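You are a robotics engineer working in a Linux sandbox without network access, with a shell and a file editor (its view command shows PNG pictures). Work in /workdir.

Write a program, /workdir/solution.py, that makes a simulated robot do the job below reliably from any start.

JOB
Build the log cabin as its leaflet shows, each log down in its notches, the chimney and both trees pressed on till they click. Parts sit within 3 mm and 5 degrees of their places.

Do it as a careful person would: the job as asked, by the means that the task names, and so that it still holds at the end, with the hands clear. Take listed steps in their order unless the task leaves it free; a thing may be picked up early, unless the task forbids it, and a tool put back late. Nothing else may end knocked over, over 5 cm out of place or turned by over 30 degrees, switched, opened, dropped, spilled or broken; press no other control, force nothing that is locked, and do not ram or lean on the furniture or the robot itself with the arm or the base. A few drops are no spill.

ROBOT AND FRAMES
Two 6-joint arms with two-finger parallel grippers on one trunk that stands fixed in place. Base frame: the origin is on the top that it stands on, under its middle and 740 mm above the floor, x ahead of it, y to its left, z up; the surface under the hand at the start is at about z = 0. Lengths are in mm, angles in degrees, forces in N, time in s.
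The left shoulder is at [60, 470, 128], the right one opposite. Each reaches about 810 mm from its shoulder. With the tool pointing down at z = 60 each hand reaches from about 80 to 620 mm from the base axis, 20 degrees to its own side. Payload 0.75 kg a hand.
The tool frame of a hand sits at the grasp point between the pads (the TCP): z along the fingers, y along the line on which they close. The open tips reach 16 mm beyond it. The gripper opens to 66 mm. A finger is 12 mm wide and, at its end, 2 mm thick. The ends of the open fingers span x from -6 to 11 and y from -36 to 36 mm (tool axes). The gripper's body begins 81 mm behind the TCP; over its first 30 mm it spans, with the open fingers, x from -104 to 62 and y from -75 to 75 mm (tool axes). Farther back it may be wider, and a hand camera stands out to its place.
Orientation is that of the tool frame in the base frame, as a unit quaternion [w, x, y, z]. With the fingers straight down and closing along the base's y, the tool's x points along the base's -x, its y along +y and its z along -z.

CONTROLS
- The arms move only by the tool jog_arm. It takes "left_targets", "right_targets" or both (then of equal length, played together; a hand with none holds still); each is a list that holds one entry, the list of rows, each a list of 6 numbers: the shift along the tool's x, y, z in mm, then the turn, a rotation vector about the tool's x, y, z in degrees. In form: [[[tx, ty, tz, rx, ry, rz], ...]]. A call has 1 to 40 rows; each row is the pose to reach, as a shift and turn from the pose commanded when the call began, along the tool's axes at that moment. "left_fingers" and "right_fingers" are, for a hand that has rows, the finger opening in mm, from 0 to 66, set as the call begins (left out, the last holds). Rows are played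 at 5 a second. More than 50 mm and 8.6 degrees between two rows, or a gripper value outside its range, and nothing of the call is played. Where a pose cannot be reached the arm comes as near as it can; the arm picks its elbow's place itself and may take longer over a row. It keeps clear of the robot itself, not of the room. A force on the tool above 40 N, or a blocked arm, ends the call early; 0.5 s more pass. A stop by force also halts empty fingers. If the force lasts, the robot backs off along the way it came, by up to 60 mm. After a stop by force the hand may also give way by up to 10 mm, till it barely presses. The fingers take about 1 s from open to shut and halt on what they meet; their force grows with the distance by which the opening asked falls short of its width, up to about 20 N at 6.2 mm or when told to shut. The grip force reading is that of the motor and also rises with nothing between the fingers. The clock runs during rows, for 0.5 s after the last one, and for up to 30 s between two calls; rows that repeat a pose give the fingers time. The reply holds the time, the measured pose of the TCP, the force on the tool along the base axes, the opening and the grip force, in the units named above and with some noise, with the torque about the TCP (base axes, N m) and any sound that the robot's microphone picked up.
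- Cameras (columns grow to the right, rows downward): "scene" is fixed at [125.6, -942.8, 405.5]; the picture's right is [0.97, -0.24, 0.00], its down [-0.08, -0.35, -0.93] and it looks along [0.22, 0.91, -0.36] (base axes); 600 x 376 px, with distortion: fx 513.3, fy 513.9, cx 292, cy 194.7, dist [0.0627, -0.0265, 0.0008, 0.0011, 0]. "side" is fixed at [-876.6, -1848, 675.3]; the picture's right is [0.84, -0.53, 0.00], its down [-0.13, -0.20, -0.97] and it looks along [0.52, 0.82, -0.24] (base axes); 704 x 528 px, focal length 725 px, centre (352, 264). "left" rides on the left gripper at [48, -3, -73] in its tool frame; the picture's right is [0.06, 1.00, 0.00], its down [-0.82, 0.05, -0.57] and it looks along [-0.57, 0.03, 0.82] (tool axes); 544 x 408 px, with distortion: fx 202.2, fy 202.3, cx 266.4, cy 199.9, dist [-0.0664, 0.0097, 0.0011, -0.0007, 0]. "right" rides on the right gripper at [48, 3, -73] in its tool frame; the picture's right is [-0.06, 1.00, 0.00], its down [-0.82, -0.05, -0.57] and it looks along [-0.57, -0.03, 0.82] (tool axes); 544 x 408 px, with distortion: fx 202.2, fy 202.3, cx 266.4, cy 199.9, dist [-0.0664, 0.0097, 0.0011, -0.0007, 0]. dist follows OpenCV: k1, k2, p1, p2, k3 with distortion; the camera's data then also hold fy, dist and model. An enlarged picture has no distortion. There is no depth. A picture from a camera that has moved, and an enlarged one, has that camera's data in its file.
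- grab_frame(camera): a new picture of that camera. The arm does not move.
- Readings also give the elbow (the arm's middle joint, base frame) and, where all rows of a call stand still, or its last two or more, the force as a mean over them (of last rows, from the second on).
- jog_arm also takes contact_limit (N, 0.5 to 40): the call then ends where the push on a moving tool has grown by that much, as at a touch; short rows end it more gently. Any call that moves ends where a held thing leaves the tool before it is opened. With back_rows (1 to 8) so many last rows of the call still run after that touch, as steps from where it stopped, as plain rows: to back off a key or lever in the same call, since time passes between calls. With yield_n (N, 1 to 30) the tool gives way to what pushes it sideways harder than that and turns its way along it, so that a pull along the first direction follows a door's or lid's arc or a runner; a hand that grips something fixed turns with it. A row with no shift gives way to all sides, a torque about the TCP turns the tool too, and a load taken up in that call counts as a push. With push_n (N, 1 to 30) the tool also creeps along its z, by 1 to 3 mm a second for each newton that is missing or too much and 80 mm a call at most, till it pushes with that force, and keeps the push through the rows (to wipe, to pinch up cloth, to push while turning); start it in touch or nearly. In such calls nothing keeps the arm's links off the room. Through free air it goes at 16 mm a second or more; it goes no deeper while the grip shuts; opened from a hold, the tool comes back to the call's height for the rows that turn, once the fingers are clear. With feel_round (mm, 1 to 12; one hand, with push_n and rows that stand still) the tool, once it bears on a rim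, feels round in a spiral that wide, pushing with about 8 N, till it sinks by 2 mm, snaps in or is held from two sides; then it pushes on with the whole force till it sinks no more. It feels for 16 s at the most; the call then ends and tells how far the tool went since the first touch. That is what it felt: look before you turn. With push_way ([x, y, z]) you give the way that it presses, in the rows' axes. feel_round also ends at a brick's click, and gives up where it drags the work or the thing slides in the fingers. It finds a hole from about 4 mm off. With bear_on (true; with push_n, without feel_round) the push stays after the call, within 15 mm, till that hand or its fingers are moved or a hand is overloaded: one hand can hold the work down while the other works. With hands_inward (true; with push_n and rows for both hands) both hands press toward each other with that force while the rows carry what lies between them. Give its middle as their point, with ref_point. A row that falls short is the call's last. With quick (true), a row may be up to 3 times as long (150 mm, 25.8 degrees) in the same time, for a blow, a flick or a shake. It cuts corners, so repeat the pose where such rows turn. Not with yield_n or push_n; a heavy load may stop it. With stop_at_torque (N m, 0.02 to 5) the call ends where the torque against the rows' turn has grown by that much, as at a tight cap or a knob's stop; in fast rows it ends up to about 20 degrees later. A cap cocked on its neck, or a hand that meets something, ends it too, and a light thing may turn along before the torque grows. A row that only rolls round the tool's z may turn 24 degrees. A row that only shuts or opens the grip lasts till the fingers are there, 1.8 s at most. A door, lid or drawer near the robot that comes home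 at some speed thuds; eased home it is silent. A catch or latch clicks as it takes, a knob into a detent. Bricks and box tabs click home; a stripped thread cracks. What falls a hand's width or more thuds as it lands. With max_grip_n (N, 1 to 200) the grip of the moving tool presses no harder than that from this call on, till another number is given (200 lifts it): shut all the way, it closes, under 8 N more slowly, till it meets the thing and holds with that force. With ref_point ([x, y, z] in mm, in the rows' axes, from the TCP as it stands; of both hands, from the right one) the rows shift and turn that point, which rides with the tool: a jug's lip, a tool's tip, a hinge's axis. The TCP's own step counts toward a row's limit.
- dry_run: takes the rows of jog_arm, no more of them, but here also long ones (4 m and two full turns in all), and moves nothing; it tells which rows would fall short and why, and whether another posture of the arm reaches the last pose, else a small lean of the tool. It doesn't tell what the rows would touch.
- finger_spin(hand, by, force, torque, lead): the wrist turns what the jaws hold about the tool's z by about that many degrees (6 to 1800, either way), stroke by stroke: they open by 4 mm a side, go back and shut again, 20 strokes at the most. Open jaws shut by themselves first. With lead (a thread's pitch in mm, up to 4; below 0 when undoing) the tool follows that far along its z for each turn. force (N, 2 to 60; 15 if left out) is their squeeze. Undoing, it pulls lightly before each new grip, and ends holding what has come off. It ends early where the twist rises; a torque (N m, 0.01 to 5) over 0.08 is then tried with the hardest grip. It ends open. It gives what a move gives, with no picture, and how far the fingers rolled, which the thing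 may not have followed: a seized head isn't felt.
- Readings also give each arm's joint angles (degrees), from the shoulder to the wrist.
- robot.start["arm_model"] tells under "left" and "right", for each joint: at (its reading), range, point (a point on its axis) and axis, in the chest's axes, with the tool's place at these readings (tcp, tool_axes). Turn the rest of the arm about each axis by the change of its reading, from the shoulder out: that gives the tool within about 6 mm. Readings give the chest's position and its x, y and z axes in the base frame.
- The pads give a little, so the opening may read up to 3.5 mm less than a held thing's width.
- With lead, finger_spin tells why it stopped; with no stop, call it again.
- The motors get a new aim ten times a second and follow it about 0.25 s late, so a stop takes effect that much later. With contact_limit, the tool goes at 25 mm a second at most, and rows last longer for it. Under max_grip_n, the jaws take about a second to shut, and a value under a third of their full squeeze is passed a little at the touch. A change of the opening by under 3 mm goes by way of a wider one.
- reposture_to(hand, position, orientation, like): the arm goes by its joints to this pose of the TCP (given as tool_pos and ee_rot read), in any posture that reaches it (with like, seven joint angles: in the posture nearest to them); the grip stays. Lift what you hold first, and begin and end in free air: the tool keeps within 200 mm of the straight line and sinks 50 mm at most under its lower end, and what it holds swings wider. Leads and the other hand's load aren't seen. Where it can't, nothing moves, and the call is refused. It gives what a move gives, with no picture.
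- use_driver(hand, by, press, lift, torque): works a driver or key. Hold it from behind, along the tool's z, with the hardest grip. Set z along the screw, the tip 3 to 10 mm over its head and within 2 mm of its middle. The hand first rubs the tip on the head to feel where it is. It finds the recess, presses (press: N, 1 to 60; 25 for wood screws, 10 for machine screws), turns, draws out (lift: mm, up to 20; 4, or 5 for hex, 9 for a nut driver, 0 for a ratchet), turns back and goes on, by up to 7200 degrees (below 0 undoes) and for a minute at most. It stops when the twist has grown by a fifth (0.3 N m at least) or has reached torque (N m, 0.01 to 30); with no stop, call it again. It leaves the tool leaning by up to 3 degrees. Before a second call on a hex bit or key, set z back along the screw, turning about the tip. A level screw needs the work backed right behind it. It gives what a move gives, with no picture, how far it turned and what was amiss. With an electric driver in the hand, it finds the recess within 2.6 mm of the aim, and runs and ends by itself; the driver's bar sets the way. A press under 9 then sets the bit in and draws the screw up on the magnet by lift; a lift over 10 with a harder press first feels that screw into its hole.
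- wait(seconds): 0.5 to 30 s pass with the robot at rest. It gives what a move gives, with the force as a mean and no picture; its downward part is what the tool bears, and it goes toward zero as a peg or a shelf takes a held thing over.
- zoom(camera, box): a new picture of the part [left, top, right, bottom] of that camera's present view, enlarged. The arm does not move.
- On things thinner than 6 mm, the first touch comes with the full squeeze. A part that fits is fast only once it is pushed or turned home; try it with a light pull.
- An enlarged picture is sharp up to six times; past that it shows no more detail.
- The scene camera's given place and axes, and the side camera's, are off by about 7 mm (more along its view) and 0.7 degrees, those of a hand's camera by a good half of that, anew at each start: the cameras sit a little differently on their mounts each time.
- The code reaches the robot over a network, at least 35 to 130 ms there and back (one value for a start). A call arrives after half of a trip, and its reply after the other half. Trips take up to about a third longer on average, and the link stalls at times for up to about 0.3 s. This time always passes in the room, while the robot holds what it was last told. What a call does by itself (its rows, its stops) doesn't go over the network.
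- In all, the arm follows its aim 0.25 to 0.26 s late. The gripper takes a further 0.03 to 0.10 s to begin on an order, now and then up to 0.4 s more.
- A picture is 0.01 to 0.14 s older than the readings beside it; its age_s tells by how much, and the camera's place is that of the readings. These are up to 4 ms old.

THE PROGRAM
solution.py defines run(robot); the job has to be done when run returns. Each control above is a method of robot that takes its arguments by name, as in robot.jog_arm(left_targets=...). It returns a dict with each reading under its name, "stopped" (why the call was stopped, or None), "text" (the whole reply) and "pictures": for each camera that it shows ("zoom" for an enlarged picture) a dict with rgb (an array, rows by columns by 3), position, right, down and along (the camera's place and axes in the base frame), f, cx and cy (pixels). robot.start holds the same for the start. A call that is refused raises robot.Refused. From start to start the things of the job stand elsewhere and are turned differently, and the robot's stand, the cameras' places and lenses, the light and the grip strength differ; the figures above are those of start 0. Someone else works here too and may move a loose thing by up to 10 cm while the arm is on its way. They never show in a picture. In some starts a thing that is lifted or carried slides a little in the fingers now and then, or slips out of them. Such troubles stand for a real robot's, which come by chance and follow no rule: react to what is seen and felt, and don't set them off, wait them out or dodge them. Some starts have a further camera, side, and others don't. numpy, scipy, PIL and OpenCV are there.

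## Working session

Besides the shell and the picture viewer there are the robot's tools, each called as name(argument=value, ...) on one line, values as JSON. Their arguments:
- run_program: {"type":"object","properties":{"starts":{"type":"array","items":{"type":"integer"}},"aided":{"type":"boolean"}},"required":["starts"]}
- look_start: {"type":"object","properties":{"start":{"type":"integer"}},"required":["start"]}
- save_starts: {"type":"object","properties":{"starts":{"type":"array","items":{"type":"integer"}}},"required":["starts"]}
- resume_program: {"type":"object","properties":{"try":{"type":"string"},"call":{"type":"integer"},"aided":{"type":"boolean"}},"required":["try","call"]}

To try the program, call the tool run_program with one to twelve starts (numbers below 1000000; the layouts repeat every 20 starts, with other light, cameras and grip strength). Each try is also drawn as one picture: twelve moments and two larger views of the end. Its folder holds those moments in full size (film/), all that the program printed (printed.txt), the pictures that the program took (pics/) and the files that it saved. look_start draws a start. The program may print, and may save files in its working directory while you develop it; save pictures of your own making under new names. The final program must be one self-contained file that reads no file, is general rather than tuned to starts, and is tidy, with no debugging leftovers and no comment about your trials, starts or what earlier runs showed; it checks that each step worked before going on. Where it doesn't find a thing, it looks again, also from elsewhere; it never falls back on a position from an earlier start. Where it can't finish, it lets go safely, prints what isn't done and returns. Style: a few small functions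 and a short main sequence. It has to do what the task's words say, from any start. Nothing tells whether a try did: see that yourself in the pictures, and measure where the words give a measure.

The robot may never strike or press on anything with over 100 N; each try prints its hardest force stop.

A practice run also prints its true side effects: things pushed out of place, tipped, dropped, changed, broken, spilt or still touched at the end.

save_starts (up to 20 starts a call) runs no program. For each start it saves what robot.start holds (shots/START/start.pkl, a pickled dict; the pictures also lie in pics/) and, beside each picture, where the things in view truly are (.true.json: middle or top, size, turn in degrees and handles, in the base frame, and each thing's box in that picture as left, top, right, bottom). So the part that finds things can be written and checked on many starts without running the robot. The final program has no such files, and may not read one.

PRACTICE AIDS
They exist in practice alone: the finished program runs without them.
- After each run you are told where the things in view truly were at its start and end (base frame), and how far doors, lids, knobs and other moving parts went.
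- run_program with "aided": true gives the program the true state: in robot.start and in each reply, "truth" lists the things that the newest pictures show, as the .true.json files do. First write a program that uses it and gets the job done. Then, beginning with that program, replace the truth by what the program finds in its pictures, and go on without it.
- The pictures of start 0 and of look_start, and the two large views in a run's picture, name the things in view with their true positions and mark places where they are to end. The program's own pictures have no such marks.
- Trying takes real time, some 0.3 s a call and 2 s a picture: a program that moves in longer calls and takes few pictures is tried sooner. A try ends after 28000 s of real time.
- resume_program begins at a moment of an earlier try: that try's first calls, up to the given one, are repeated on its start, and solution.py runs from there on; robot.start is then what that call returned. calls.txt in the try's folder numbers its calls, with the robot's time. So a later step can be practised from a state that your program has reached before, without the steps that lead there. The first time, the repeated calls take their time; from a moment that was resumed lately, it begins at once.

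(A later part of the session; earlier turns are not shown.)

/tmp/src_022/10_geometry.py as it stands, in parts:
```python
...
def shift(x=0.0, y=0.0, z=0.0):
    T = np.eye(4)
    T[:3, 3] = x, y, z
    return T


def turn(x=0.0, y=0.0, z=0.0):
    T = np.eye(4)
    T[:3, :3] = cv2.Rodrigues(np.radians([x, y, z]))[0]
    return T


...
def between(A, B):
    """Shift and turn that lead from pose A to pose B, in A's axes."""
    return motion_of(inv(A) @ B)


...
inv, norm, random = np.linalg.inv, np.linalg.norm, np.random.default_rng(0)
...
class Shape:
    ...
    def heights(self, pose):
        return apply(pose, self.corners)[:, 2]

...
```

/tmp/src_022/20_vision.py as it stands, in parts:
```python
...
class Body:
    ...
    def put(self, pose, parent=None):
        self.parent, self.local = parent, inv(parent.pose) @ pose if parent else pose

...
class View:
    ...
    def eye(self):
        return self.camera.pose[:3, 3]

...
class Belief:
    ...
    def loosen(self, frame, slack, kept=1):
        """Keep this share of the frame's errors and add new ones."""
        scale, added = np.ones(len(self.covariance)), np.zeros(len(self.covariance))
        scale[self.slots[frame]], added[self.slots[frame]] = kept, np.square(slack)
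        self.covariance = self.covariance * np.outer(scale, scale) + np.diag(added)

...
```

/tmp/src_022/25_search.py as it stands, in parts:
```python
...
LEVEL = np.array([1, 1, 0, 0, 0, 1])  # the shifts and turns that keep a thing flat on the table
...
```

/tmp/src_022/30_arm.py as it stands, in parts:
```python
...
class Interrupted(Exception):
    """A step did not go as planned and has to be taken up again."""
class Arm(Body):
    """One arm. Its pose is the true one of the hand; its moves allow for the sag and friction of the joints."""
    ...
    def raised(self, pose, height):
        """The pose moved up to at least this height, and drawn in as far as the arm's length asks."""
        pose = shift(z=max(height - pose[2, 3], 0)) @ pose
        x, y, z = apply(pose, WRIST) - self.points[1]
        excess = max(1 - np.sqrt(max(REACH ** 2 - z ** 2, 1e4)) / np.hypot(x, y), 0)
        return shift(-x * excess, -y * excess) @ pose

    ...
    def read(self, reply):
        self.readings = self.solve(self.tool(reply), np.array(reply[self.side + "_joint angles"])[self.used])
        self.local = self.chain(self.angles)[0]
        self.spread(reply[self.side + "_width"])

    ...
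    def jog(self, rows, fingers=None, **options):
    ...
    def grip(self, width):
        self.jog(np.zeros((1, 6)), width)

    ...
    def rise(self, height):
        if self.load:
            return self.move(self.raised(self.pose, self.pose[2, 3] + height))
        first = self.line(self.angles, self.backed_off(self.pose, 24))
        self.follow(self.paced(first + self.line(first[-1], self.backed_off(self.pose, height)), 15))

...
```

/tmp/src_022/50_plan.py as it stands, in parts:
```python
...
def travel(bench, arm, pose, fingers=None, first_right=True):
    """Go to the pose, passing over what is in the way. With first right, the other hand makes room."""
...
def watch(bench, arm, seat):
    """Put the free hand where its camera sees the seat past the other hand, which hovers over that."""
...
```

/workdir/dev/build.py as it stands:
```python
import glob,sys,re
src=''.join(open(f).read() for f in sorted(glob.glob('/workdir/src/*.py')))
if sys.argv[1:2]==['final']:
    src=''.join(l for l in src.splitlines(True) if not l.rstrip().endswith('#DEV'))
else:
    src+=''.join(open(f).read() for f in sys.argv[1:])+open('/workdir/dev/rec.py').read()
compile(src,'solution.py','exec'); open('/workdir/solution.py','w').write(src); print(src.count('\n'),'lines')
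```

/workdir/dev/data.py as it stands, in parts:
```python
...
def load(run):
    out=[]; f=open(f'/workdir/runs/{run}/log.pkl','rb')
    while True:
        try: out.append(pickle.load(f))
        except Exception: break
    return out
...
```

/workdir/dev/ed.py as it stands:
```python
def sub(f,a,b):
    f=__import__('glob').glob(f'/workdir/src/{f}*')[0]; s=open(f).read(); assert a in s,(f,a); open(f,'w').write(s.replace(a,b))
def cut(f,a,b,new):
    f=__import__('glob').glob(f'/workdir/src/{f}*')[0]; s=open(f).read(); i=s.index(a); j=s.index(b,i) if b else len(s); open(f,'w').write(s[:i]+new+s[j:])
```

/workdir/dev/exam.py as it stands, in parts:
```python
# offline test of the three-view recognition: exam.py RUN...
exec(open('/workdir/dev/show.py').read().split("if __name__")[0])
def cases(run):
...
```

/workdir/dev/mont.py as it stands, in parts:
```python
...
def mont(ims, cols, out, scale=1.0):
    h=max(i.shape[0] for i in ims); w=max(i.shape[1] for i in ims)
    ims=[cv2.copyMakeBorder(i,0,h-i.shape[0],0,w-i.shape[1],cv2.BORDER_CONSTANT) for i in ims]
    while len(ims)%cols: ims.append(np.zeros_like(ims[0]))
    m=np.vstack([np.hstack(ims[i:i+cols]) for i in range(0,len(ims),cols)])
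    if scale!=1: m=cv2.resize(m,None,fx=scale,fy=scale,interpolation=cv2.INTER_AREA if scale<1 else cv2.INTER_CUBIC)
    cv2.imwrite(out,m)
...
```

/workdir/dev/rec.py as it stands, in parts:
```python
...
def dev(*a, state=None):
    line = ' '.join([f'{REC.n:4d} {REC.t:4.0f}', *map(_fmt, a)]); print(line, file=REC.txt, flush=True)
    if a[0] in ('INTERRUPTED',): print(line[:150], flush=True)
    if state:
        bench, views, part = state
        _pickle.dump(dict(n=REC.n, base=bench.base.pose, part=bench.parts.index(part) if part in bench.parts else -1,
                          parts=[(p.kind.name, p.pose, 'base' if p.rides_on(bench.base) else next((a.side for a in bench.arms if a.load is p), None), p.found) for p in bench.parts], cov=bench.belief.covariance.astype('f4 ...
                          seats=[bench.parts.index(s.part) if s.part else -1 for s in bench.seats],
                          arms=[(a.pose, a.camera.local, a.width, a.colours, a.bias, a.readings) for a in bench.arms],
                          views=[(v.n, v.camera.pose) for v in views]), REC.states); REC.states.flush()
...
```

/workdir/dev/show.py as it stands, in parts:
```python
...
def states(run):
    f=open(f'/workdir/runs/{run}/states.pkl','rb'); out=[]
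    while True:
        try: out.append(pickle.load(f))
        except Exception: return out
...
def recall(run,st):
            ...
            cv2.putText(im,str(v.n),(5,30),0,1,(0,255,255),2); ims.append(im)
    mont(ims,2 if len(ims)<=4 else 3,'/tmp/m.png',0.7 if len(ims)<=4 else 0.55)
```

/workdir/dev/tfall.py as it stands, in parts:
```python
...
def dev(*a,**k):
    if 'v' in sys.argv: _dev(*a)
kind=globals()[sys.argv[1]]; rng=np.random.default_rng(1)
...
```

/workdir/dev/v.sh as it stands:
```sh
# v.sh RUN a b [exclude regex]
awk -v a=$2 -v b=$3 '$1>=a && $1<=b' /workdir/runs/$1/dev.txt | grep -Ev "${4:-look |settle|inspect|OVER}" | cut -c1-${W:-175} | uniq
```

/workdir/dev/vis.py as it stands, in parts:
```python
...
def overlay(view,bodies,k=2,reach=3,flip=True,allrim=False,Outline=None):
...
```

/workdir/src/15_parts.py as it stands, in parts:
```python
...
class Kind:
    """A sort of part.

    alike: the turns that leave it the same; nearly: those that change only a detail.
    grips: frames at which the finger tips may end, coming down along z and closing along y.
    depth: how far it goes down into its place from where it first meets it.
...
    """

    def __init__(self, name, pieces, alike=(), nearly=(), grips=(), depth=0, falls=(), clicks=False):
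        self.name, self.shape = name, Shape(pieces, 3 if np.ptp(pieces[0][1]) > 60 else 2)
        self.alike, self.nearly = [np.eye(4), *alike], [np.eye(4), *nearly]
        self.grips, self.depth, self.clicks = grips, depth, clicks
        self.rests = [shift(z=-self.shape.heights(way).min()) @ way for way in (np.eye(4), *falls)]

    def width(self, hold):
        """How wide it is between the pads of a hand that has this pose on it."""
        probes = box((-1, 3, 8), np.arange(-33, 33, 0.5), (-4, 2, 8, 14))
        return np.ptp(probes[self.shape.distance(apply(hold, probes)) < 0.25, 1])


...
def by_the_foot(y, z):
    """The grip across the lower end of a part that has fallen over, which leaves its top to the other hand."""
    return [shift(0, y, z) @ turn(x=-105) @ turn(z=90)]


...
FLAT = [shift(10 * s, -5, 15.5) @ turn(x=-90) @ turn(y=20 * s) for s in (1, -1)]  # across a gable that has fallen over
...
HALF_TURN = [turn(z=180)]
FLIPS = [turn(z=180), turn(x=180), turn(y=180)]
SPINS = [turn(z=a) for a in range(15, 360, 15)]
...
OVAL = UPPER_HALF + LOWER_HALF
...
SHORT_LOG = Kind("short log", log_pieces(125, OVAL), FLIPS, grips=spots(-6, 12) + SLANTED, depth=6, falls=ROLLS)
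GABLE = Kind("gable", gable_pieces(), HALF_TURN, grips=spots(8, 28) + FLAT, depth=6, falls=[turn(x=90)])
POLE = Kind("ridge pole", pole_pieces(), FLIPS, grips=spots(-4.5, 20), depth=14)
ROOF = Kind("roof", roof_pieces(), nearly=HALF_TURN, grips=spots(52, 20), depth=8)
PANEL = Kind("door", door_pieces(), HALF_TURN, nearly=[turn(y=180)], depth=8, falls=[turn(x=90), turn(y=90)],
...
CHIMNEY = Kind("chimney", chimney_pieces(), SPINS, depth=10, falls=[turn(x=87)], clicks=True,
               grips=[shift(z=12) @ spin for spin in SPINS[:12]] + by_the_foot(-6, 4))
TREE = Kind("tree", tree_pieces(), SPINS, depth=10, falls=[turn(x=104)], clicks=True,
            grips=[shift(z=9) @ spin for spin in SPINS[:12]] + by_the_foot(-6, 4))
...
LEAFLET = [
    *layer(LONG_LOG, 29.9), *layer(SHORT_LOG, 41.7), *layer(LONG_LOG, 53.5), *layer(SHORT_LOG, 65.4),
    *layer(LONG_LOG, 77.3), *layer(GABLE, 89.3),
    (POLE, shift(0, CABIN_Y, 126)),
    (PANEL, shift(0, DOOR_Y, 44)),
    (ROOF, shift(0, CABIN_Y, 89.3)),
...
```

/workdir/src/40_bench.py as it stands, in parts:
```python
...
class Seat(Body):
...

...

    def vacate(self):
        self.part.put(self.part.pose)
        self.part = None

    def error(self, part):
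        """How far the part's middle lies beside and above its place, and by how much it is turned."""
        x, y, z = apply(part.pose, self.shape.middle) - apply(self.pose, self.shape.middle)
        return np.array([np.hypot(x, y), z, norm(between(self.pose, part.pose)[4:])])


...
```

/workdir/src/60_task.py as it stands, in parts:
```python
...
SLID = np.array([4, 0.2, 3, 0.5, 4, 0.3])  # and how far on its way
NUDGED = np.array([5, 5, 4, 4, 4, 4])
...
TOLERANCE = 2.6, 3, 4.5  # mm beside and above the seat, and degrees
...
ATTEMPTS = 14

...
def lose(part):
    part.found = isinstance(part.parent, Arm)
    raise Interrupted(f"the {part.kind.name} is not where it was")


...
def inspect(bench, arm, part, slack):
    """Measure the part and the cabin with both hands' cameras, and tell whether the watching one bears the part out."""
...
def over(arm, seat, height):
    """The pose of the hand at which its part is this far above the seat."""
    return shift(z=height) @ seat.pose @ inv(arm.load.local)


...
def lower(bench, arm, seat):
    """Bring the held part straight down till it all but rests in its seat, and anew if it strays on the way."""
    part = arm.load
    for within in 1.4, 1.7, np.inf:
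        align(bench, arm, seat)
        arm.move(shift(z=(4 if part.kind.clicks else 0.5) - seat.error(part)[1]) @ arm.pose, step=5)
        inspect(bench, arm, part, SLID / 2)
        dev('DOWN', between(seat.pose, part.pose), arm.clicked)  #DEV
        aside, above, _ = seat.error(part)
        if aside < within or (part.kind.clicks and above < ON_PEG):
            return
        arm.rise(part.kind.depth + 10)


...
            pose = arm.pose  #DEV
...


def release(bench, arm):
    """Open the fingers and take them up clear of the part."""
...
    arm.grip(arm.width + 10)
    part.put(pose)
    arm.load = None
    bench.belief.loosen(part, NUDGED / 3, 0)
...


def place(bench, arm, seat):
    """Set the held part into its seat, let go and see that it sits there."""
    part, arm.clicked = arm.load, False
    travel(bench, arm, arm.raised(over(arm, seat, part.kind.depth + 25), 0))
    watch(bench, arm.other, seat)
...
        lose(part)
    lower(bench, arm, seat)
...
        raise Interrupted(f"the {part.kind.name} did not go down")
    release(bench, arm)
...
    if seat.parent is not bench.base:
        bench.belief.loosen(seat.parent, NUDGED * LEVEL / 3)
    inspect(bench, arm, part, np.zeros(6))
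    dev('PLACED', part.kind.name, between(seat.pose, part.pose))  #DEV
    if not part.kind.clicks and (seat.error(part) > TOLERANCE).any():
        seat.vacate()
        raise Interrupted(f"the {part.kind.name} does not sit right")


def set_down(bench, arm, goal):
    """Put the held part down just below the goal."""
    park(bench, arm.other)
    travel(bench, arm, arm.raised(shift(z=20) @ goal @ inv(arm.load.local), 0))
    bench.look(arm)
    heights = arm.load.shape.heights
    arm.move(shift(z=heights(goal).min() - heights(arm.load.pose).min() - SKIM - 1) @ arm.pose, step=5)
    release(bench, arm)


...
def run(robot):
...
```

```bash
cd /workdir && cp -r src /tmp/src_022 && python3 - <<'E'
exec(open('dev/ed.py').read())
cut('60','def press(arm, astray):','def set_down(','''def press(arm, seat):
    """Push the held part down till it clicks, feeling round for its peg if it has missed that."""
    aside, above, _ = seat.error(arm.load)
    for force, spiral in (8, 1 if above < ON_PEG else 4), (13, 1):
        if aside < 3.5 and not arm.clicked:
            pose = arm.pose  #DEV
            arm.jog(np.zeros((8, 6)), push_way=(-arm.pose[2, :3]).tolist(), push_n=force, feel_round=spiral)
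            dev('PUSH', force, spiral, arm.pose[:3, 3] - pose[:3, 3], between(pose, arm.pose)[3:])  #DEV
    return arm.clicked


def release(bench, arm):
    """Open the fingers and take them up clear of the part."""
    part, pose = arm.load, arm.load.pose
    arm.grip(arm.width + 10)
    part.put(pose)
    arm.load = None
    bench.belief.loosen(part, NUDGED / 3, 0)
    arm.rise(part.shape.heights(pose).max() - arm.pose[2, 3] + 40)


def place(bench, arm, seat):
    """Set the held part into its seat, let go and see that it sits there."""
    part, arm.clicked = arm.load, False
    travel(bench, arm, arm.raised(over(arm, seat, part.kind.depth + 25), 0))
    watch(bench, arm.other, seat)
    if not inspect(bench, arm, part, SLID):
        lose(part)
    lower(bench, arm, seat)
    if not (press(arm, seat) if part.kind.clicks else seat.error(part)[1] < 3.5):
        raise Interrupted(f"the {part.kind.name} did not go down")
    release(bench, arm)
    seat.take(part)
    if seat.parent is not bench.base:
        bench.belief.loosen(seat.parent, NUDGED * LEVEL / 3)
    inspect(bench, arm, part, np.zeros(6))
    dev('PLACED', part.kind.name, between(seat.pose, part.pose))  #DEV
    if not part.kind.clicks and (seat.error(part) > TOLERANCE).any():
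        seat.vacate()
        raise Interrupted(f"the {part.kind.name} does not sit right")


''')
sub('60','(part.kind.clicks and above < 8.3)','(part.kind.clicks and above < ON_PEG)')
sub('60','ATTEMPTS = 14','ON_PEG = 8.3  # a part less high than this above its seat has the peg in its hole\nATTEMPTS = 14')
sub('40','''    def vacate(self):''','''    def take(self, part):
        part.put(part.pose, self.parent)
        self.part = part

    def vacate(self):''')
sub('15','''    falls: the turns about x at which it can lie, other than upright.''','''    falls: the turns at which it can lie, other than upright.''')
sub('15','''[shift(z=-self.shape.heights(turn(x=a)).min()) @ turn(x=a) for a in (0, *falls)]''','''[shift(z=-self.shape.heights(way).min()) @ way for way in (np.eye(4), *falls)]''')
sub('15','ROLLS = 30, 63, 90, 117, 150','ROLLS = [turn(x=a) for a in (30, 63, 90, 117, 150)]')
sub('15','depth=6, falls=[90])','depth=6, falls=[turn(x=90)])')
sub('15','''depth=8, falls=[90],
             grips=[shift(0, y, 6) @ turn(z=90) for y in (0, 4, -4)] + by_the_foot(-3, -12))''','''depth=8, falls=[turn(x=90), turn(y=90)],
             grips=[shift(0, y, 6) @ turn(z=90) for y in (0, 4, -4)] + BY_A_CORNER + by_the_foot(-3, -12))''')
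sub('15','falls=[87]','falls=[turn(x=87)]')
sub('15','falls=[104]','falls=[turn(x=104)]')
sub('15','HALF_TURN = [','BY_A_CORNER = [shift(3 * s, 0, 10) @ turn(y=45 * s) for s in (1, -1)]  # of a door that stands on its long edge\nHALF_TURN = [')
E
cat > dev/x2.py <<'E'

# forced drops
DROPS = {'gable': 1.5, 'chimney': .5, 'ridge pole': .7, 'roof': .5, 'long log': 3.5, 'short log': 2.5}
_follow, _fill, _due, _rng = Arm.follow, fill, [], []
def fill(bench, seat):
    if not _rng: _rng.append(np.random.default_rng(int(abs(bench.arms[0].colours.sum()) * 1e3)))
    share = DROPS.get(seat.kind.name, 0) / sum(k is seat.kind for k, _ in LEAFLET)
    _due[:] = [1] if _rng[0].random() < share and not seat.attempts else []
    return _fill(bench, seat)
def _f2(self, path, fingers=None, trust=0.0):
    if not (_due and self.load and len(path) > 7): return _follow(self, path, fingers, trust)
    _due.clear(); k = _rng[0].integers(1, len(path) + 1); _follow(self, path[:k], None, 1)
    self.grip(self.width + 8); self.grip(0)
    raise Interrupted(f'FORCED DROP {self.load.kind.name} at {self.pose[:3, 3].round()} width {self.width}')
Arm.follow = _f2
E
python3 dev/build.py dev/x2.py; export OMP_NUM_THREADS=1; python3 dev/tfall.py PANEL 1 2 2>&1 | tail -5
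```

```text
1610 lines
1 13 r:seat(0) r:meet>l:seat(4) FAIL(3) r:meet>l:seat(8) r:meet>l:seat(10) FAIL(3)
2 13 r:stop>l:seat(3) FAIL(2) FAIL(4) r:meet>l:seat(4) FAIL(1) r:stop>l:seat(2)
```

run_program(starts=[59,64,70,71], aided=true)

```text
start 59: the program ran to its end; ended at 853 s after 545 calls; force stops 0; side effects: none; picture: runs/023_start59/film.png
truly, at the start (base frame, mm): cabin base middle [359.0, 30.0, 15.0], turned -90.0 degrees; long log middle [223.0, 308.0, 21.0], turned -87.0 degrees; long log middle [276.0, 311.0, 21.0], turned -87.0 degrees; short log middle [212.0, 488.0, 21.0], turned -87.0 degrees; short log middle [265.0, 491.0, 21.0], turned -87.0 degrees; long log middle [329.0, 314.0, 21.0], turned -87.0 degrees; long log middle [382.0, 317.0, 21.0], turned -87.0 degrees; short log middle [318.0, 494.0, 21.0], turned -87.0 degrees; short log middle [371.0, 497.0, 21.0], turned -87.0 degrees; long log middle [435.0, 321.0, 21.0], turned -87.0 degrees; long log middle [487.0, 324.0, 21.0], turned -87.0 degrees; gable middle [432.0, 501.0, 37.0], turned -87.0 degrees; gable middle [481.0, -187.0, 37.0], turned -91.0 degrees; ridge pole middle [477.0, -357.0, 16.0], turned -91.0 degrees; cabin door panel middle [342.0, -164.0, 35.0], turned -91.0 degrees; cabin roof middle [352.0, -349.0, 46.0], turned -91.0 degrees
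truly, at the end (base frame, mm): cabin base middle [359.0, 30.0, 15.0], turned -90.0 degrees; long log middle [223.0, 308.0, 21.0], turned -87.0 degrees; long log middle [341.0, 30.0, 30.0], turned -90.0 degrees; short log middle [380.0, 91.0, 66.0], turned -180.0 degrees; short log middle [258.0, 425.0, 20.0], turned -83.0 degrees; long log middle [343.0, 30.0, 54.0], turned -90.0 degrees; long log middle [382.0, 317.0, 21.0], turned -87.0 degrees; short log middle [380.0, -29.0, 42.0], turned 180.0 degrees; short log middle [379.0, 89.0, 42.0], turned -180.0 degrees; long log middle [417.0, 30.0, 54.0], turned 90.0 degrees; long log middle [417.0, 30.0, 30.0], turned -89.0 degrees; gable middle [432.0, 501.0, 37.0], turned -87.0 degrees; gable middle [481.0, -187.0, 37.0], turned -91.0 degrees; ridge pole middle [477.0, -357.0, 16.0], turned -91.0 degrees; cabin door panel middle [342.0, -164.0, 35.0], turned -91.0 degrees; cabin roof middle [352.0, -349.0, 46.0], turned -91.0 degrees
  68   78 INTERRUPTED FORCED DROP long log at [496. 316.  68.] width 0.0
 122  168 INTERRUPTED FORCED DROP long log at [355. 100.  88.] width 0.0
 221  341 INTERRUPTED FORCED DROP short log at [409.  35.  95.] width 0.2
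 284  453 INTERRUPTED the short log did not go down
 312  485 INTERRUPTED the short log did not go down
 322  493 INTERRUPTED the short log did not go down
 380  596 INTERRUPTED FORCED DROP long log at [450. 105. 100.] width 0.1
 459  729 INTERRUPTED FORCED DROP short log at [373. 397. 111.] width 0.2
 541  812 INTERRUPTED no hand can take the short log as it lies
 542  816 INTERRUPTED no hand can take the short log as it lies
 543  820 INTERRUPTED no hand can take the short log as it lies
 543  820 INTERRUPTED no hand can take the short log as it lies
 543  820 INTERRUPTED no hand can take the short log as it lies
 543  820 INTERRUPTED no hand can take the short log as it lies
 543  820 INTERRUPTED no hand can take the short log as it lies
 543  820 INTERRUPTED no hand can take the short log as it lies
 543  820 INTERRUPTED no hand can take the short log as it lies
 543  820 INTERRUPTED no hand can take the short log as it lies
 543  820 INTERRUPTED no hand can take the short log as it lies
 543  820 INTERRUPTED no hand can take the short log as it lies
 543  820 INTERRUPTED no hand can take the short log as it lies
 543  820 INTERRUPTED no hand can take the short log as it lies
Not done: short log, long log, long log, gable, gable, ridge pole, door, roof, chimney, tree, tree

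start 64: the program ran to its end; ended at 2712 s after 1389 calls; force stops 0; side effects: none; picture: runs/023_start64/film.png
truly, at the start (base frame, mm): cabin base middle [312.0, 44.0, 15.0], turned -95.0 degrees; long log middle [212.0, 335.0, 21.0], turned -96.0 degrees; long log middle [264.0, 329.0, 21.0], turned -96.0 degrees; short log middle [230.0, 514.0, 21.0], turned -96.0 degrees; short log middle [283.0, 508.0, 21.0], turned -96.0 degrees; long log middle [317.0, 324.0, 21.0], turned -96.0 degrees; long log middle [370.0, 318.0, 21.0], turned -96.0 degrees; short log middle [336.0, 503.0, 21.0], turned -96.0 degrees; short log middle [388.0, 497.0, 21.0], turned -96.0 degrees; long log middle [422.0, 313.0, 21.0], turned -96.0 degrees; long log middle [475.0, 307.0, 21.0], turned -96.0 degrees; gable middle [449.0, 491.0, 37.0], turned -96.0 degrees; gable middle [465.0, -211.0, 37.0], turned -88.0 degrees; ridge pole middle [470.0, -381.0, 16.0], turned -88.0 degrees; cabin door panel middle [325.0, -195.0, 35.0], turned -88.0 degrees; cabin roof middle [345.0, -380.0, 46.0], turned -88.0 degrees
truly, at the end (base frame, mm): cabin base middle [312.0, 44.0, 15.0], turned -95.0 degrees; long log middle [296.0, 45.0, 77.0], turned -95.0 degrees; long log middle [295.0, 45.0, 30.0], turned -95.0 degrees; short log middle [327.0, -18.0, 65.0], turned 175.0 degrees; short log middle [337.0, 101.0, 65.0], turned -5.0 degrees; long log middle [295.0, 45.0, 53.0], turned -94.0 degrees; long log middle [370.0, 38.0, 53.0], turned -95.0 degrees; short log middle [328.0, -17.0, 42.0], turned 175.0 degrees; short log middle [337.0, 101.0, 42.0], turned -5.0 degrees; long log middle [369.0, 39.0, 30.0], turned -94.0 degrees; long log middle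 [369.0, 39.0, 77.0], turned -95.0 degrees; gable middle [179.0, -115.0, 28.0], turned 83.0 degrees; gable middle [338.0, 102.0, 105.0], turned -5.0 degrees; ridge pole middle [470.0, -381.0, 16.0], turned -88.0 degrees; cabin door panel middle [325.0, -195.0, 35.0], turned -88.0 degrees; cabin roof middle [345.0, -380.0, 46.0], turned -88.0 degrees
  64   75 INTERRUPTED the long log is not where it was
 184  256 INTERRUPTED FORCED DROP short log at [406.  94. 108.] width 0.2
 235  341 INTERRUPTED FORCED DROP long log at [397. 254. 104.] width 0.0
 333  503 INTERRUPTED FORCED DROP short log at [357. 130. 106.] width 0.0
 390  610 INTERRUPTED FORCED DROP short log at [399. 116. 122.] width 0.0
 463  726 INTERRUPTED FORCED DROP long log at [229. 316. 124.] width 0.0
 513  825 INTERRUPTED FORCED DROP gable at [410. 191. 151.] width 0.0
 546  904 INTERRUPTED the gable is not where it was
 547  906 INTERRUPTED stopped in row 6 (left hand): the held thing left the tool; the commanded pose is now the measured one
 655 1119 INTERRUPTED no gable is to be seen
 708 1232 INTERRUPTED no gable is to be seen
 765 1352 INTERRUPTED no gable is to be seen
 816 1462 INTERRUPTED no gable is to be seen
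 867 1571 INTERRUPTED no gable is to be seen
 936 1730 INTERRUPTED no gable is to be seen
 993 1859 INTERRUPTED no gable is to be seen
1050 1988 INTERRUPTED no gable is to be seen
1095 2085 INTERRUPTED no gable is to be seen
1152 2211 INTERRUPTED no gable is to be seen
1197 2305 INTERRUPTED no gable is to be seen
1236 2386 INTERRUPTED no gable is to be seen
1281 2478 INTERRUPTED no gable is to be seen
1332 2588 INTERRUPTED no gable is to be seen
Not done: gable, ridge pole, door, roof, chimney, tree, tree

start 70: the program ran to its end; ended at 2498 s after 1270 calls; force stops 0; side effects: none; picture: runs/023_start70/film.png
truly, at the start (base frame, mm): cabin base middle [308.0, 52.0, 15.0], turned -93.0 degrees; long log middle [207.0, 317.0, 21.0], turned -93.0 degrees; long log middle [260.0, 314.0, 21.0], turned -93.0 degrees; short log middle [216.0, 497.0, 21.0], turned -93.0 degrees; short log middle [269.0, 494.0, 21.0], turned -93.0 degrees; long log middle [313.0, 312.0, 21.0], turned -93.0 degrees; long log middle [366.0, 309.0, 21.0], turned -93.0 degrees; short log middle [322.0, 492.0, 21.0], turned -93.0 degrees; short log middle [375.0, 489.0, 21.0], turned -93.0 degrees; long log middle [419.0, 307.0, 21.0], turned -93.0 degrees; long log middle [472.0, 304.0, 21.0], turned -93.0 degrees; gable middle [436.0, 486.0, 37.0], turned -93.0 degrees; gable middle [490.0, -215.0, 37.0], turned -90.0 degrees; ridge pole middle [491.0, -385.0, 16.0], turned -90.0 degrees; cabin door panel middle [350.0, -196.0, 35.0], turned -90.0 degrees; cabin roof middle [366.0, -380.0, 46.0], turned -90.0 degrees
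truly, at the end (base frame, mm): cabin base middle [308.0, 52.0, 15.0], turned -93.0 degrees; long log middle [290.0, 51.0, 54.0], turned -91.0 degrees; long log middle [290.0, 52.0, 30.0], turned 87.0 degrees; short log middle [325.0, -10.0, 42.0], turned 178.0 degrees; short log middle [393.0, 191.0, 11.0], turned -173.0 degrees; long log middle [311.0, 179.0, 45.0], turned -85.0 degrees; long log middle [366.0, 309.0, 21.0], turned -93.0 degrees; short log middle [329.0, 109.0, 42.0], turned 177.0 degrees; short log middle [564.0, 282.0, 11.0], turned -123.0 degrees; long log middle [364.0, 47.0, 54.0], turned -92.0 degrees; long log middle [365.0, 47.0, 30.0], turned -93.0 degrees; gable middle [436.0, 486.0, 37.0], turned -93.0 degrees; gable middle [490.0, -215.0, 37.0], turned -90.0 degrees; ridge pole middle [491.0, -385.0, 16.0], turned -90.0 degrees; cabin door panel middle [350.0, -196.0, 35.0], turned -90.0 degrees; cabin roof middle [366.0, -380.0, 46.0], turned -90.0 degrees
 108  130 INTERRUPTED FORCED DROP long log at [300.  69.  79.] width 0.1
 159  226 INTERRUPTED FORCED DROP short log at [410. 358. 123.] width 0.3
 242  347 INTERRUPTED FORCED DROP short log at [407. 167. 108.] width 0.0
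 378  544 INTERRUPTED FORCED DROP long log at [330. 181. 103.] width 0.0
 503  798 INTERRUPTED FORCED DROP short log at [335. 138. 114.] width 0.1
 561  930 INTERRUPTED no short log is to be seen
 602 1013 INTERRUPTED no short log is to be seen
 636 1074 INTERRUPTED no short log is to be seen
 677 1154 INTERRUPTED no short log is to be seen
 718 1235 INTERRUPTED no short log is to be seen
 759 1314 INTERRUPTED no short log is to be seen
 851 1545 INTERRUPTED no short log is to be seen
 981 1863 INTERRUPTED the short log is not where it was
1039 1939 INTERRUPTED the short log did not go down
1061 1985 INTERRUPTED the short log has moved
1163 2261 INTERRUPTED no short log is to be seen
1210 2363 INTERRUPTED no short log is to be seen
Not done: short log, short log, long log, long log, gable, gable, ridge pole, door, roof, chimney, tree, tree

start 71: the program ran to its end; ended at 521 s after 331 calls; force stops 0; side effects: none; picture: runs/023_start71/film.png
truly, at the start (base frame, mm): cabin base middle [282.0, 35.0, 15.0], turned -84.0 degrees; long log middle [237.0, 275.0, 21.0], turned -90.0 degrees; long log middle [290.0, 275.0, 21.0], turned -90.0 degrees; short log middle [237.0, 455.0, 21.0], turned -90.0 degrees; short log middle [290.0, 455.0, 21.0], turned -90.0 degrees; long log middle [343.0, 275.0, 21.0], turned -90.0 degrees; long log middle [396.0, 275.0, 21.0], turned -90.0 degrees; short log middle [343.0, 455.0, 21.0], turned -90.0 degrees; short log middle [396.0, 455.0, 21.0], turned -90.0 degrees; long log middle [449.0, 275.0, 21.0], turned -90.0 degrees; long log middle [502.0, 275.0, 21.0], turned -90.0 degrees; gable middle [457.0, 455.0, 37.0], turned -90.0 degrees; gable middle [476.0, -237.0, 37.0], turned -95.0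 degrees; ridge pole middle [462.0, -406.0, 16.0], turned -95.0 degrees; cabin door panel middle [338.0, -205.0, 35.0], turned -95.0 degrees; cabin roof middle [338.0, -391.0, 46.0], turned -95.0 degrees
truly, at the end (base frame, mm): cabin base middle [282.0, 35.0, 15.0], turned -84.0 degrees; long log middle [264.0, 34.0, 30.0], turned -84.0 degrees; long log middle [265.0, 32.0, 54.0], turned -83.0 degrees; short log middle [296.0, 97.0, 66.0], turned 6.0 degrees; short log middle [334.0, 169.0, 11.0], turned -2.0 degrees; long log middle [343.0, 276.0, 21.0], turned -90.0 degrees; long log middle [396.0, 275.0, 21.0], turned -90.0 degrees; short log middle [296.0, 97.0, 42.0], turned 6.0 degrees; short log middle [308.0, -23.0, 42.0], turned -174.0 degrees; long log middle [339.0, 42.0, 30.0], turned -84.0 degrees; long log middle [339.0, 42.0, 54.0], turned -84.0 degrees; gable middle [457.0, 455.0, 37.0], turned -90.0 degrees; gable middle [476.0, -237.0, 37.0], turned -95.0 degrees; ridge pole middle [462.0, -406.0, 16.0], turned -95.0 degrees; cabin door panel middle [338.0, -205.0, 35.0], turned -95.0 degrees; cabin roof middle [338.0, -391.0, 46.0], turned -95.0 degrees
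 116  141 INTERRUPTED FORCED DROP short log at [375. 249. 102.] width 0.0
 229  305 INTERRUPTED FORCED DROP long log at [306. 201. 101.] width 0.0
 282  396 INTERRUPTED FORCED DROP short log at [337. 168. 113.] width 0.0
 327  473 INTERRUPTED no hand can take the short log as it lies
 328  479 INTERRUPTED no hand can take the short log as it lies
 329  484 INTERRUPTED no hand can take the short log as it lies
 329  484 INTERRUPTED no hand can take the short log as it lies
 329  484 INTERRUPTED no hand can take the short log as it lies
 329  484 INTERRUPTED no hand can take the short log as it lies
 329  484 INTERRUPTED no hand can take the short log as it lies
 329  484 INTERRUPTED no hand can take the short log as it lies
 329  484 INTERRUPTED no hand can take the short log as it lies
 329  484 INTERRUPTED no hand can take the short log as it lies
 329  484 INTERRUPTED no hand can take the short log as it lies
 329  484 INTERRUPTED no hand can take the short log as it lies
 329  484 INTERRUPTED no hand can take the short log as it lies
 329  484 INTERRUPTED no hand can take the short log as it lies
Not done: short log, long log, long log, gable, gable, ridge pole, door, roof, chimney, tree, tree
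```

```bash
cd /workdir && export OMP_NUM_THREADS=1; sed -i "s/    if a\[0\] in ('INTERRUPTED',): print(line\[:150\], flush=True)/    if a[0] == 'INTERRUPTED' and line[10:] != getattr(REC, '__dict__').get('said'): print(line[:110], flush=True); REC.said = line[10:]/" dev/rec.py
bash dev/v.sh 023_start59 459 541 "look |settle|inspect|OVER|travel|guess"; echo; bash dev/v.sh 023_start64 513 660 "look |settle|inspect|OVER|travel" | head -40; echo;  bash dev/v.sh 023_start70 378 1270 "look |settle|inspect|OVER|travel|guess" | head -40; echo; bash dev/v.sh 023_start71 282 327 "look |settle|inspect|OVER|travel|guess"
```

```text
 459  729 INTERRUPTED FORCED DROP short log at [373. 397. 111.] width 0.2
 472  761 FOUND short log 0.94 [267 423 19.9] 95.39 [.01 .98 -.22]
 513  772 PLAN short log 5.96 left hold [-11 .00 11.2] z [.34 -.00 -.94] x [-.94 .01 -.34] [21 -18 153 -22 56 128] [57 24 88 -20 58 66]
 521  786 GRIPPED 20.80 22.00 [-.83 .74 -.29 .22 -.23 -.19]
 537  808 DOWN [.00 .22 .59 -.28 .31 .19] False
 541  812 PLACED short log [.11 .25 .56 .39 .61 .43]
 541  812 INTERRUPTED no hand can take the short log as it lies

 513  825 INTERRUPTED FORCED DROP gable at [410. 191. 151.] width 0.0
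 523  848   guess gable 0.65 [.73 .78 .74] 1.00 [413 175 12.5] 173.72 [.00 -.65 .76]
 523  848   guess gable 0.84 [.73 .94 .93] 0.97 [413 175 11.4] -5.97 [-.02 .82 .57]
 523  848 FOUND gable 0.84 [412 174 13.3] -6.70 [.01 .81 .58]
 523  848 PLAN gable 159.91 left hold [16.8 10.8 15.5] z [.00 -.71 -.71] x [-1 -.00 -.00] [26 26 101 46 50 -10] [61 5 96 32 42 44]
 532  877 GRIPPED 54.10 55.00 [-.84 -.59 .24 -.00 -.12 .11]
 535  883 PLAN gable 13.68 right hold [25.8 .00 24.5] z [.02 .17 -.98] x [-.09 -.98 -.17] [71 -4 110 8 27 70] [70 32 76 3 62 -16]
 545  903 GRIPPED 0.20 19.00 [21 -2.45 -3.86 .33 .07 1.54]
 546  904 INTERRUPTED the gable is not where it was
 547  906 STOP stopped in row 6 (left hand): the held thing left the tool; the commanded pose is now the measured one
 547  906 SOUND heard: thud
 547  906 INTERRUPTED stopped in row 6 (left hand): the held thing left the tool; the commanded pose is now the measured one
 556  928   guess gable 0.07 [.07 .24 .02] 0.46 [167 -82.3 -.60] -119.86 [.02 -.37 .93]
 556  928   guess gable 0.11 [.35 .10 .06] 0.24 [172 -107 29.6] -94.72 [.44 .89 -.13]
 575  964   guess gable 0.04 [.89 .31 .90] 0.00 [474 -200 8.35] -109.81 [.71 .39 .59]
 575  964   guess gable 0.01 [.15 .14 .16] -0.23 [470 -201 12.9] 72.15 [-.69 .72 -.06]
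 590  999   guess gable 0.04 [.94 .11 .65] 0.01 [473 -211 4.15] 89.01 [-.19 .46 -.87]
 598 1017   guess gable 0.14 [.44 .33 .21] 0.71 [179 -102 41.5] -95.00 [.55 .70 -.45]
 605 1033   guess gable 0.05 [1 .91 1] 0.00 [469 -211 19.3] -90.52 [.05 .33 .94]
 605 1033   guess gable 0.04 [.83 .73 1] 0.00 [474 -211 12.5] 84.31 [-.15 .60 -.78]
 613 1048 PLAN gable 0.83 right hold [-2.16 .00 24.5] z [.02 .17 -.98] x [-.09 -.98 -.17] [29 28 86 10 61 -67] [70 38 66 3 66 -16]
 621 1063 GRIPPED 16.90 19.00 [-.59 -.26 .99 -.12 -.11 -.05]
 627 1076 PLAN gable 0.92 left hold [2.16 .00 24.5] z [.17 -.02 -.98] x [-.98 .09 -.17] [64 20 98 7 55 -34] [55 18 88 -8 68 53]
 635 1092 GRIPPED 16.70 19.00 [-.54 -.89 -.27 .12 -.26 .08]
 651 1115 DOWN [1.09 -.40 1.3 -.09 -.81 -.35] False
 655 1119 PLACED gable [1.07 -.53 .39 -.47 -.19 -.40]
 655 1119 INTERRUPTED no gable is to be seen

 378  544 INTERRUPTED FORCED DROP long log at [330. 181. 103.] width 0.0
 388  571 FOUND short log 0.83 [329 192 38.7] -93.75 [.28 .32 .90]
 407  613 BELIED short log [394 189 10.5]
 421  652 FOUND short log 0.63 [392 187 11.3] 7.92 [.02 .72 .69]
 459  735 BELIED short log [394 189 9.46]
 459  735 PLAN long log 1.32 left hold [3.25 .00 9.4] z [.00 -.00 -1] x [.05 1 -.00] [47 -12 145 -.00 47 -46] [61 30 79 -.00 71 -32]
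 468  750 GRIPPED 20.70 21.00 [-.00 -.48 .03 -.27 .02 -.03]
 487  775 DOWN [-.41 -.40 2.32 .28 -.53 .08] False
 491  778 PLACED long log [-1.9 .68 1.46 .44 -.79 -.04]
 491  778 PLAN short log 0.90 left hold [3.25 .00 9.4] z [.00 -.00 -1] x [-1 .05 -.00] [47 3 127 -3 26 -41] [53 24 87 .00 70 50]
 499  790 GRIPPED 21.00 21.00 [.68 .98 -.66 -.19 -.28 .44]
 503  798 INTERRUPTED FORCED DROP short log at [335. 138. 114.] width 0.1
 520  844 FOUND long log 0.60 [314 143 49.4] 84.27 [-.49 .66 .57]
 528  867 FOUND short log 0.64 [396 188 9.55] 6.62 [.02 .98 .17]
 534  878 BELIED short log [396 188 9.12]
 542  897 FOUND short log 0.69 [395 188 9.89] 6.28 [.01 .99 .16]
 561  930 BELIED short log [396 189 8.29]
 561  930 INTERRUPTED no short log is to be seen
 569  949 FOUND short log 0.72 [397 189 8.46] 6.42 [.02 .98 .21]
 575  960 BELIED short log [397 189 9.01]
 583  979 FOUND short log 0.67 [397 189 8.46] 6.42 [.01 1 .06]
 602 1013 BELIED short log [397 189 8.45]
 602 1013 INTERRUPTED no short log is to be seen
 610 1032 FOUND short log 0.64 [391 186 13.7] 6.44 [.01 .24 .97]
 636 1074 BELIED short log [396 188 9.53]
 636 1074 INTERRUPTED no short log is to be seen
 644 1093 FOUND short log 0.64 [391 187 13.4] 6.71 [.01 .24 .97]
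 650 1103 BELIED short log [394 188 11.1]
 658 1121 FOUND short log 0.65 [396 188 9.64] 5.74 [.02 1 .09]
 677 1154 BELIED short log [397 189 8.74]
 677 1154 INTERRUPTED no short log is to be seen
 685 1173 FOUND short log 0.63 [391 186 13.7] 6.72 [.01 .25 .97]
 691 1184 BELIED short log [394 187 11.3]
 699 1202 FOUND short log 0.70 [396 188 10] 6.20 [.01 .99 .16]
 718 1235 BELIED short log [397 189 8.04]
 718 1235 INTERRUPTED no short log is to be seen
 726 1254 FOUND short log 0.62 [397 190 8.78] 6.91 [.01 .23 .97]
 732 1264 BELIED short log [395 189 11.7]
 740 1282 FOUND short log 0.66 [396 188 10.3] 6.40 [.01 .99 .16]
 759 1314 BELIED short log [397 189 8.74]

 282  396 INTERRUPTED FORCED DROP short log at [337. 168. 113.] width 0.0
 292  420 FOUND short log 0.74 [340 169 9.59] 178.01 [-.00 .99 -.16]
 295  427 PLAN short log 1.62 left hold [3.25 .00 9.4] z [.00 -.00 -1] x [-.99 -.11 -.00] [6 -18 151 -.00 48 -84] [57 22 89 .00 69 63]
 303  442 GRIPPED 20.40 21.00 [-.70 -.00 .36 .19 -.38 .32]
 323  469 DOWN [.35 -.12 .56 1.14 .23 .21] False
 327  473 PLACED short log [-.11 -.56 .09 .75 -.22 -.06]
 327  473 INTERRUPTED no hand can take the short log as it lies
```

```bash
cd /workdir && export OMP_NUM_THREADS=1; cat > dev/show2.py <<'E'
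# usage: show2.py RUN:n RUN:n:raw ...  -> /tmp/m.png
import sys; args=sys.argv[1:]; sys.argv=['x']
exec(open('/workdir/dev/show.py').read())
ims=[]
for a in args:
    run,n,*raw=a.split(':'); run=glob.glob(f'/workdir/runs/{run.replace("_","_start")}')[0].split('/')[-1]
    st=[s for s in states(run) if s['n']<=int(n)][-1]; b,views,part=recall(run,st); v=views[-1]
    im=overlay(v,b.known,k=2,Outline=Outline) if not raw else cv2.resize(np.uint8(v.rgb[::-1,::-1,::-1]),None,fx=2,fy=2)
    cv2.putText(im,f'{run[-2:]}:{v.n}',(5,30),0,1,(0,255,255),2); ims.append(cv2.resize(im,(1088,816)))
mont(ims,2 if len(ims)<=4 else 3,'/tmp/m.png',0.6 if len(ims)<=4 else 0.5)
E
python3 dev/show2.py 023_59:472 023_64:556 023_64:541 023_70:388 023_70:528 023_71:292 && echo ok
```

```text
ok
```

View /tmp/m.png

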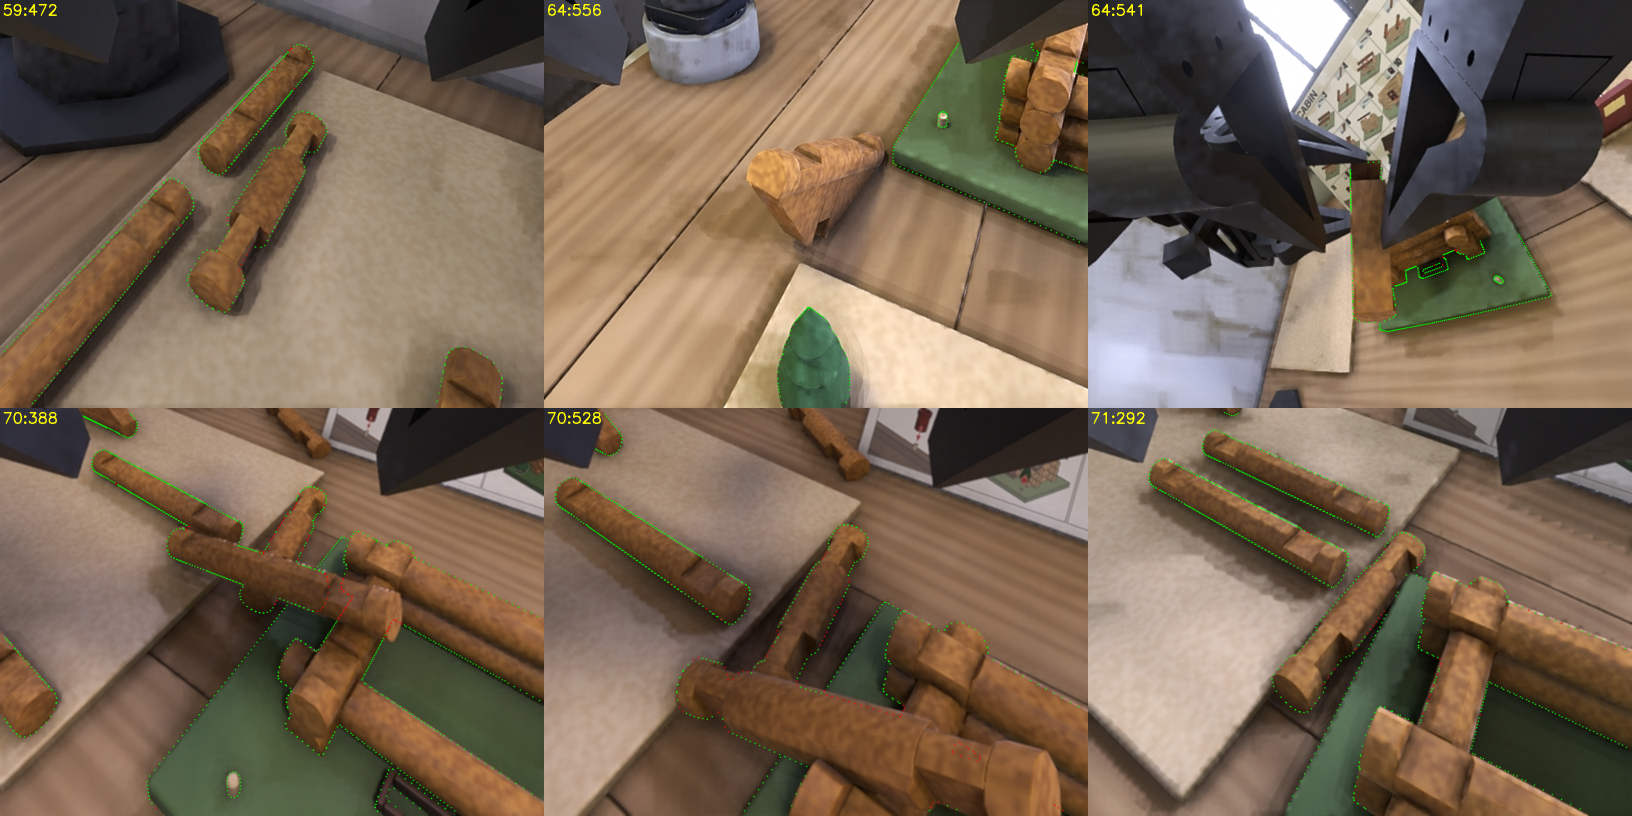

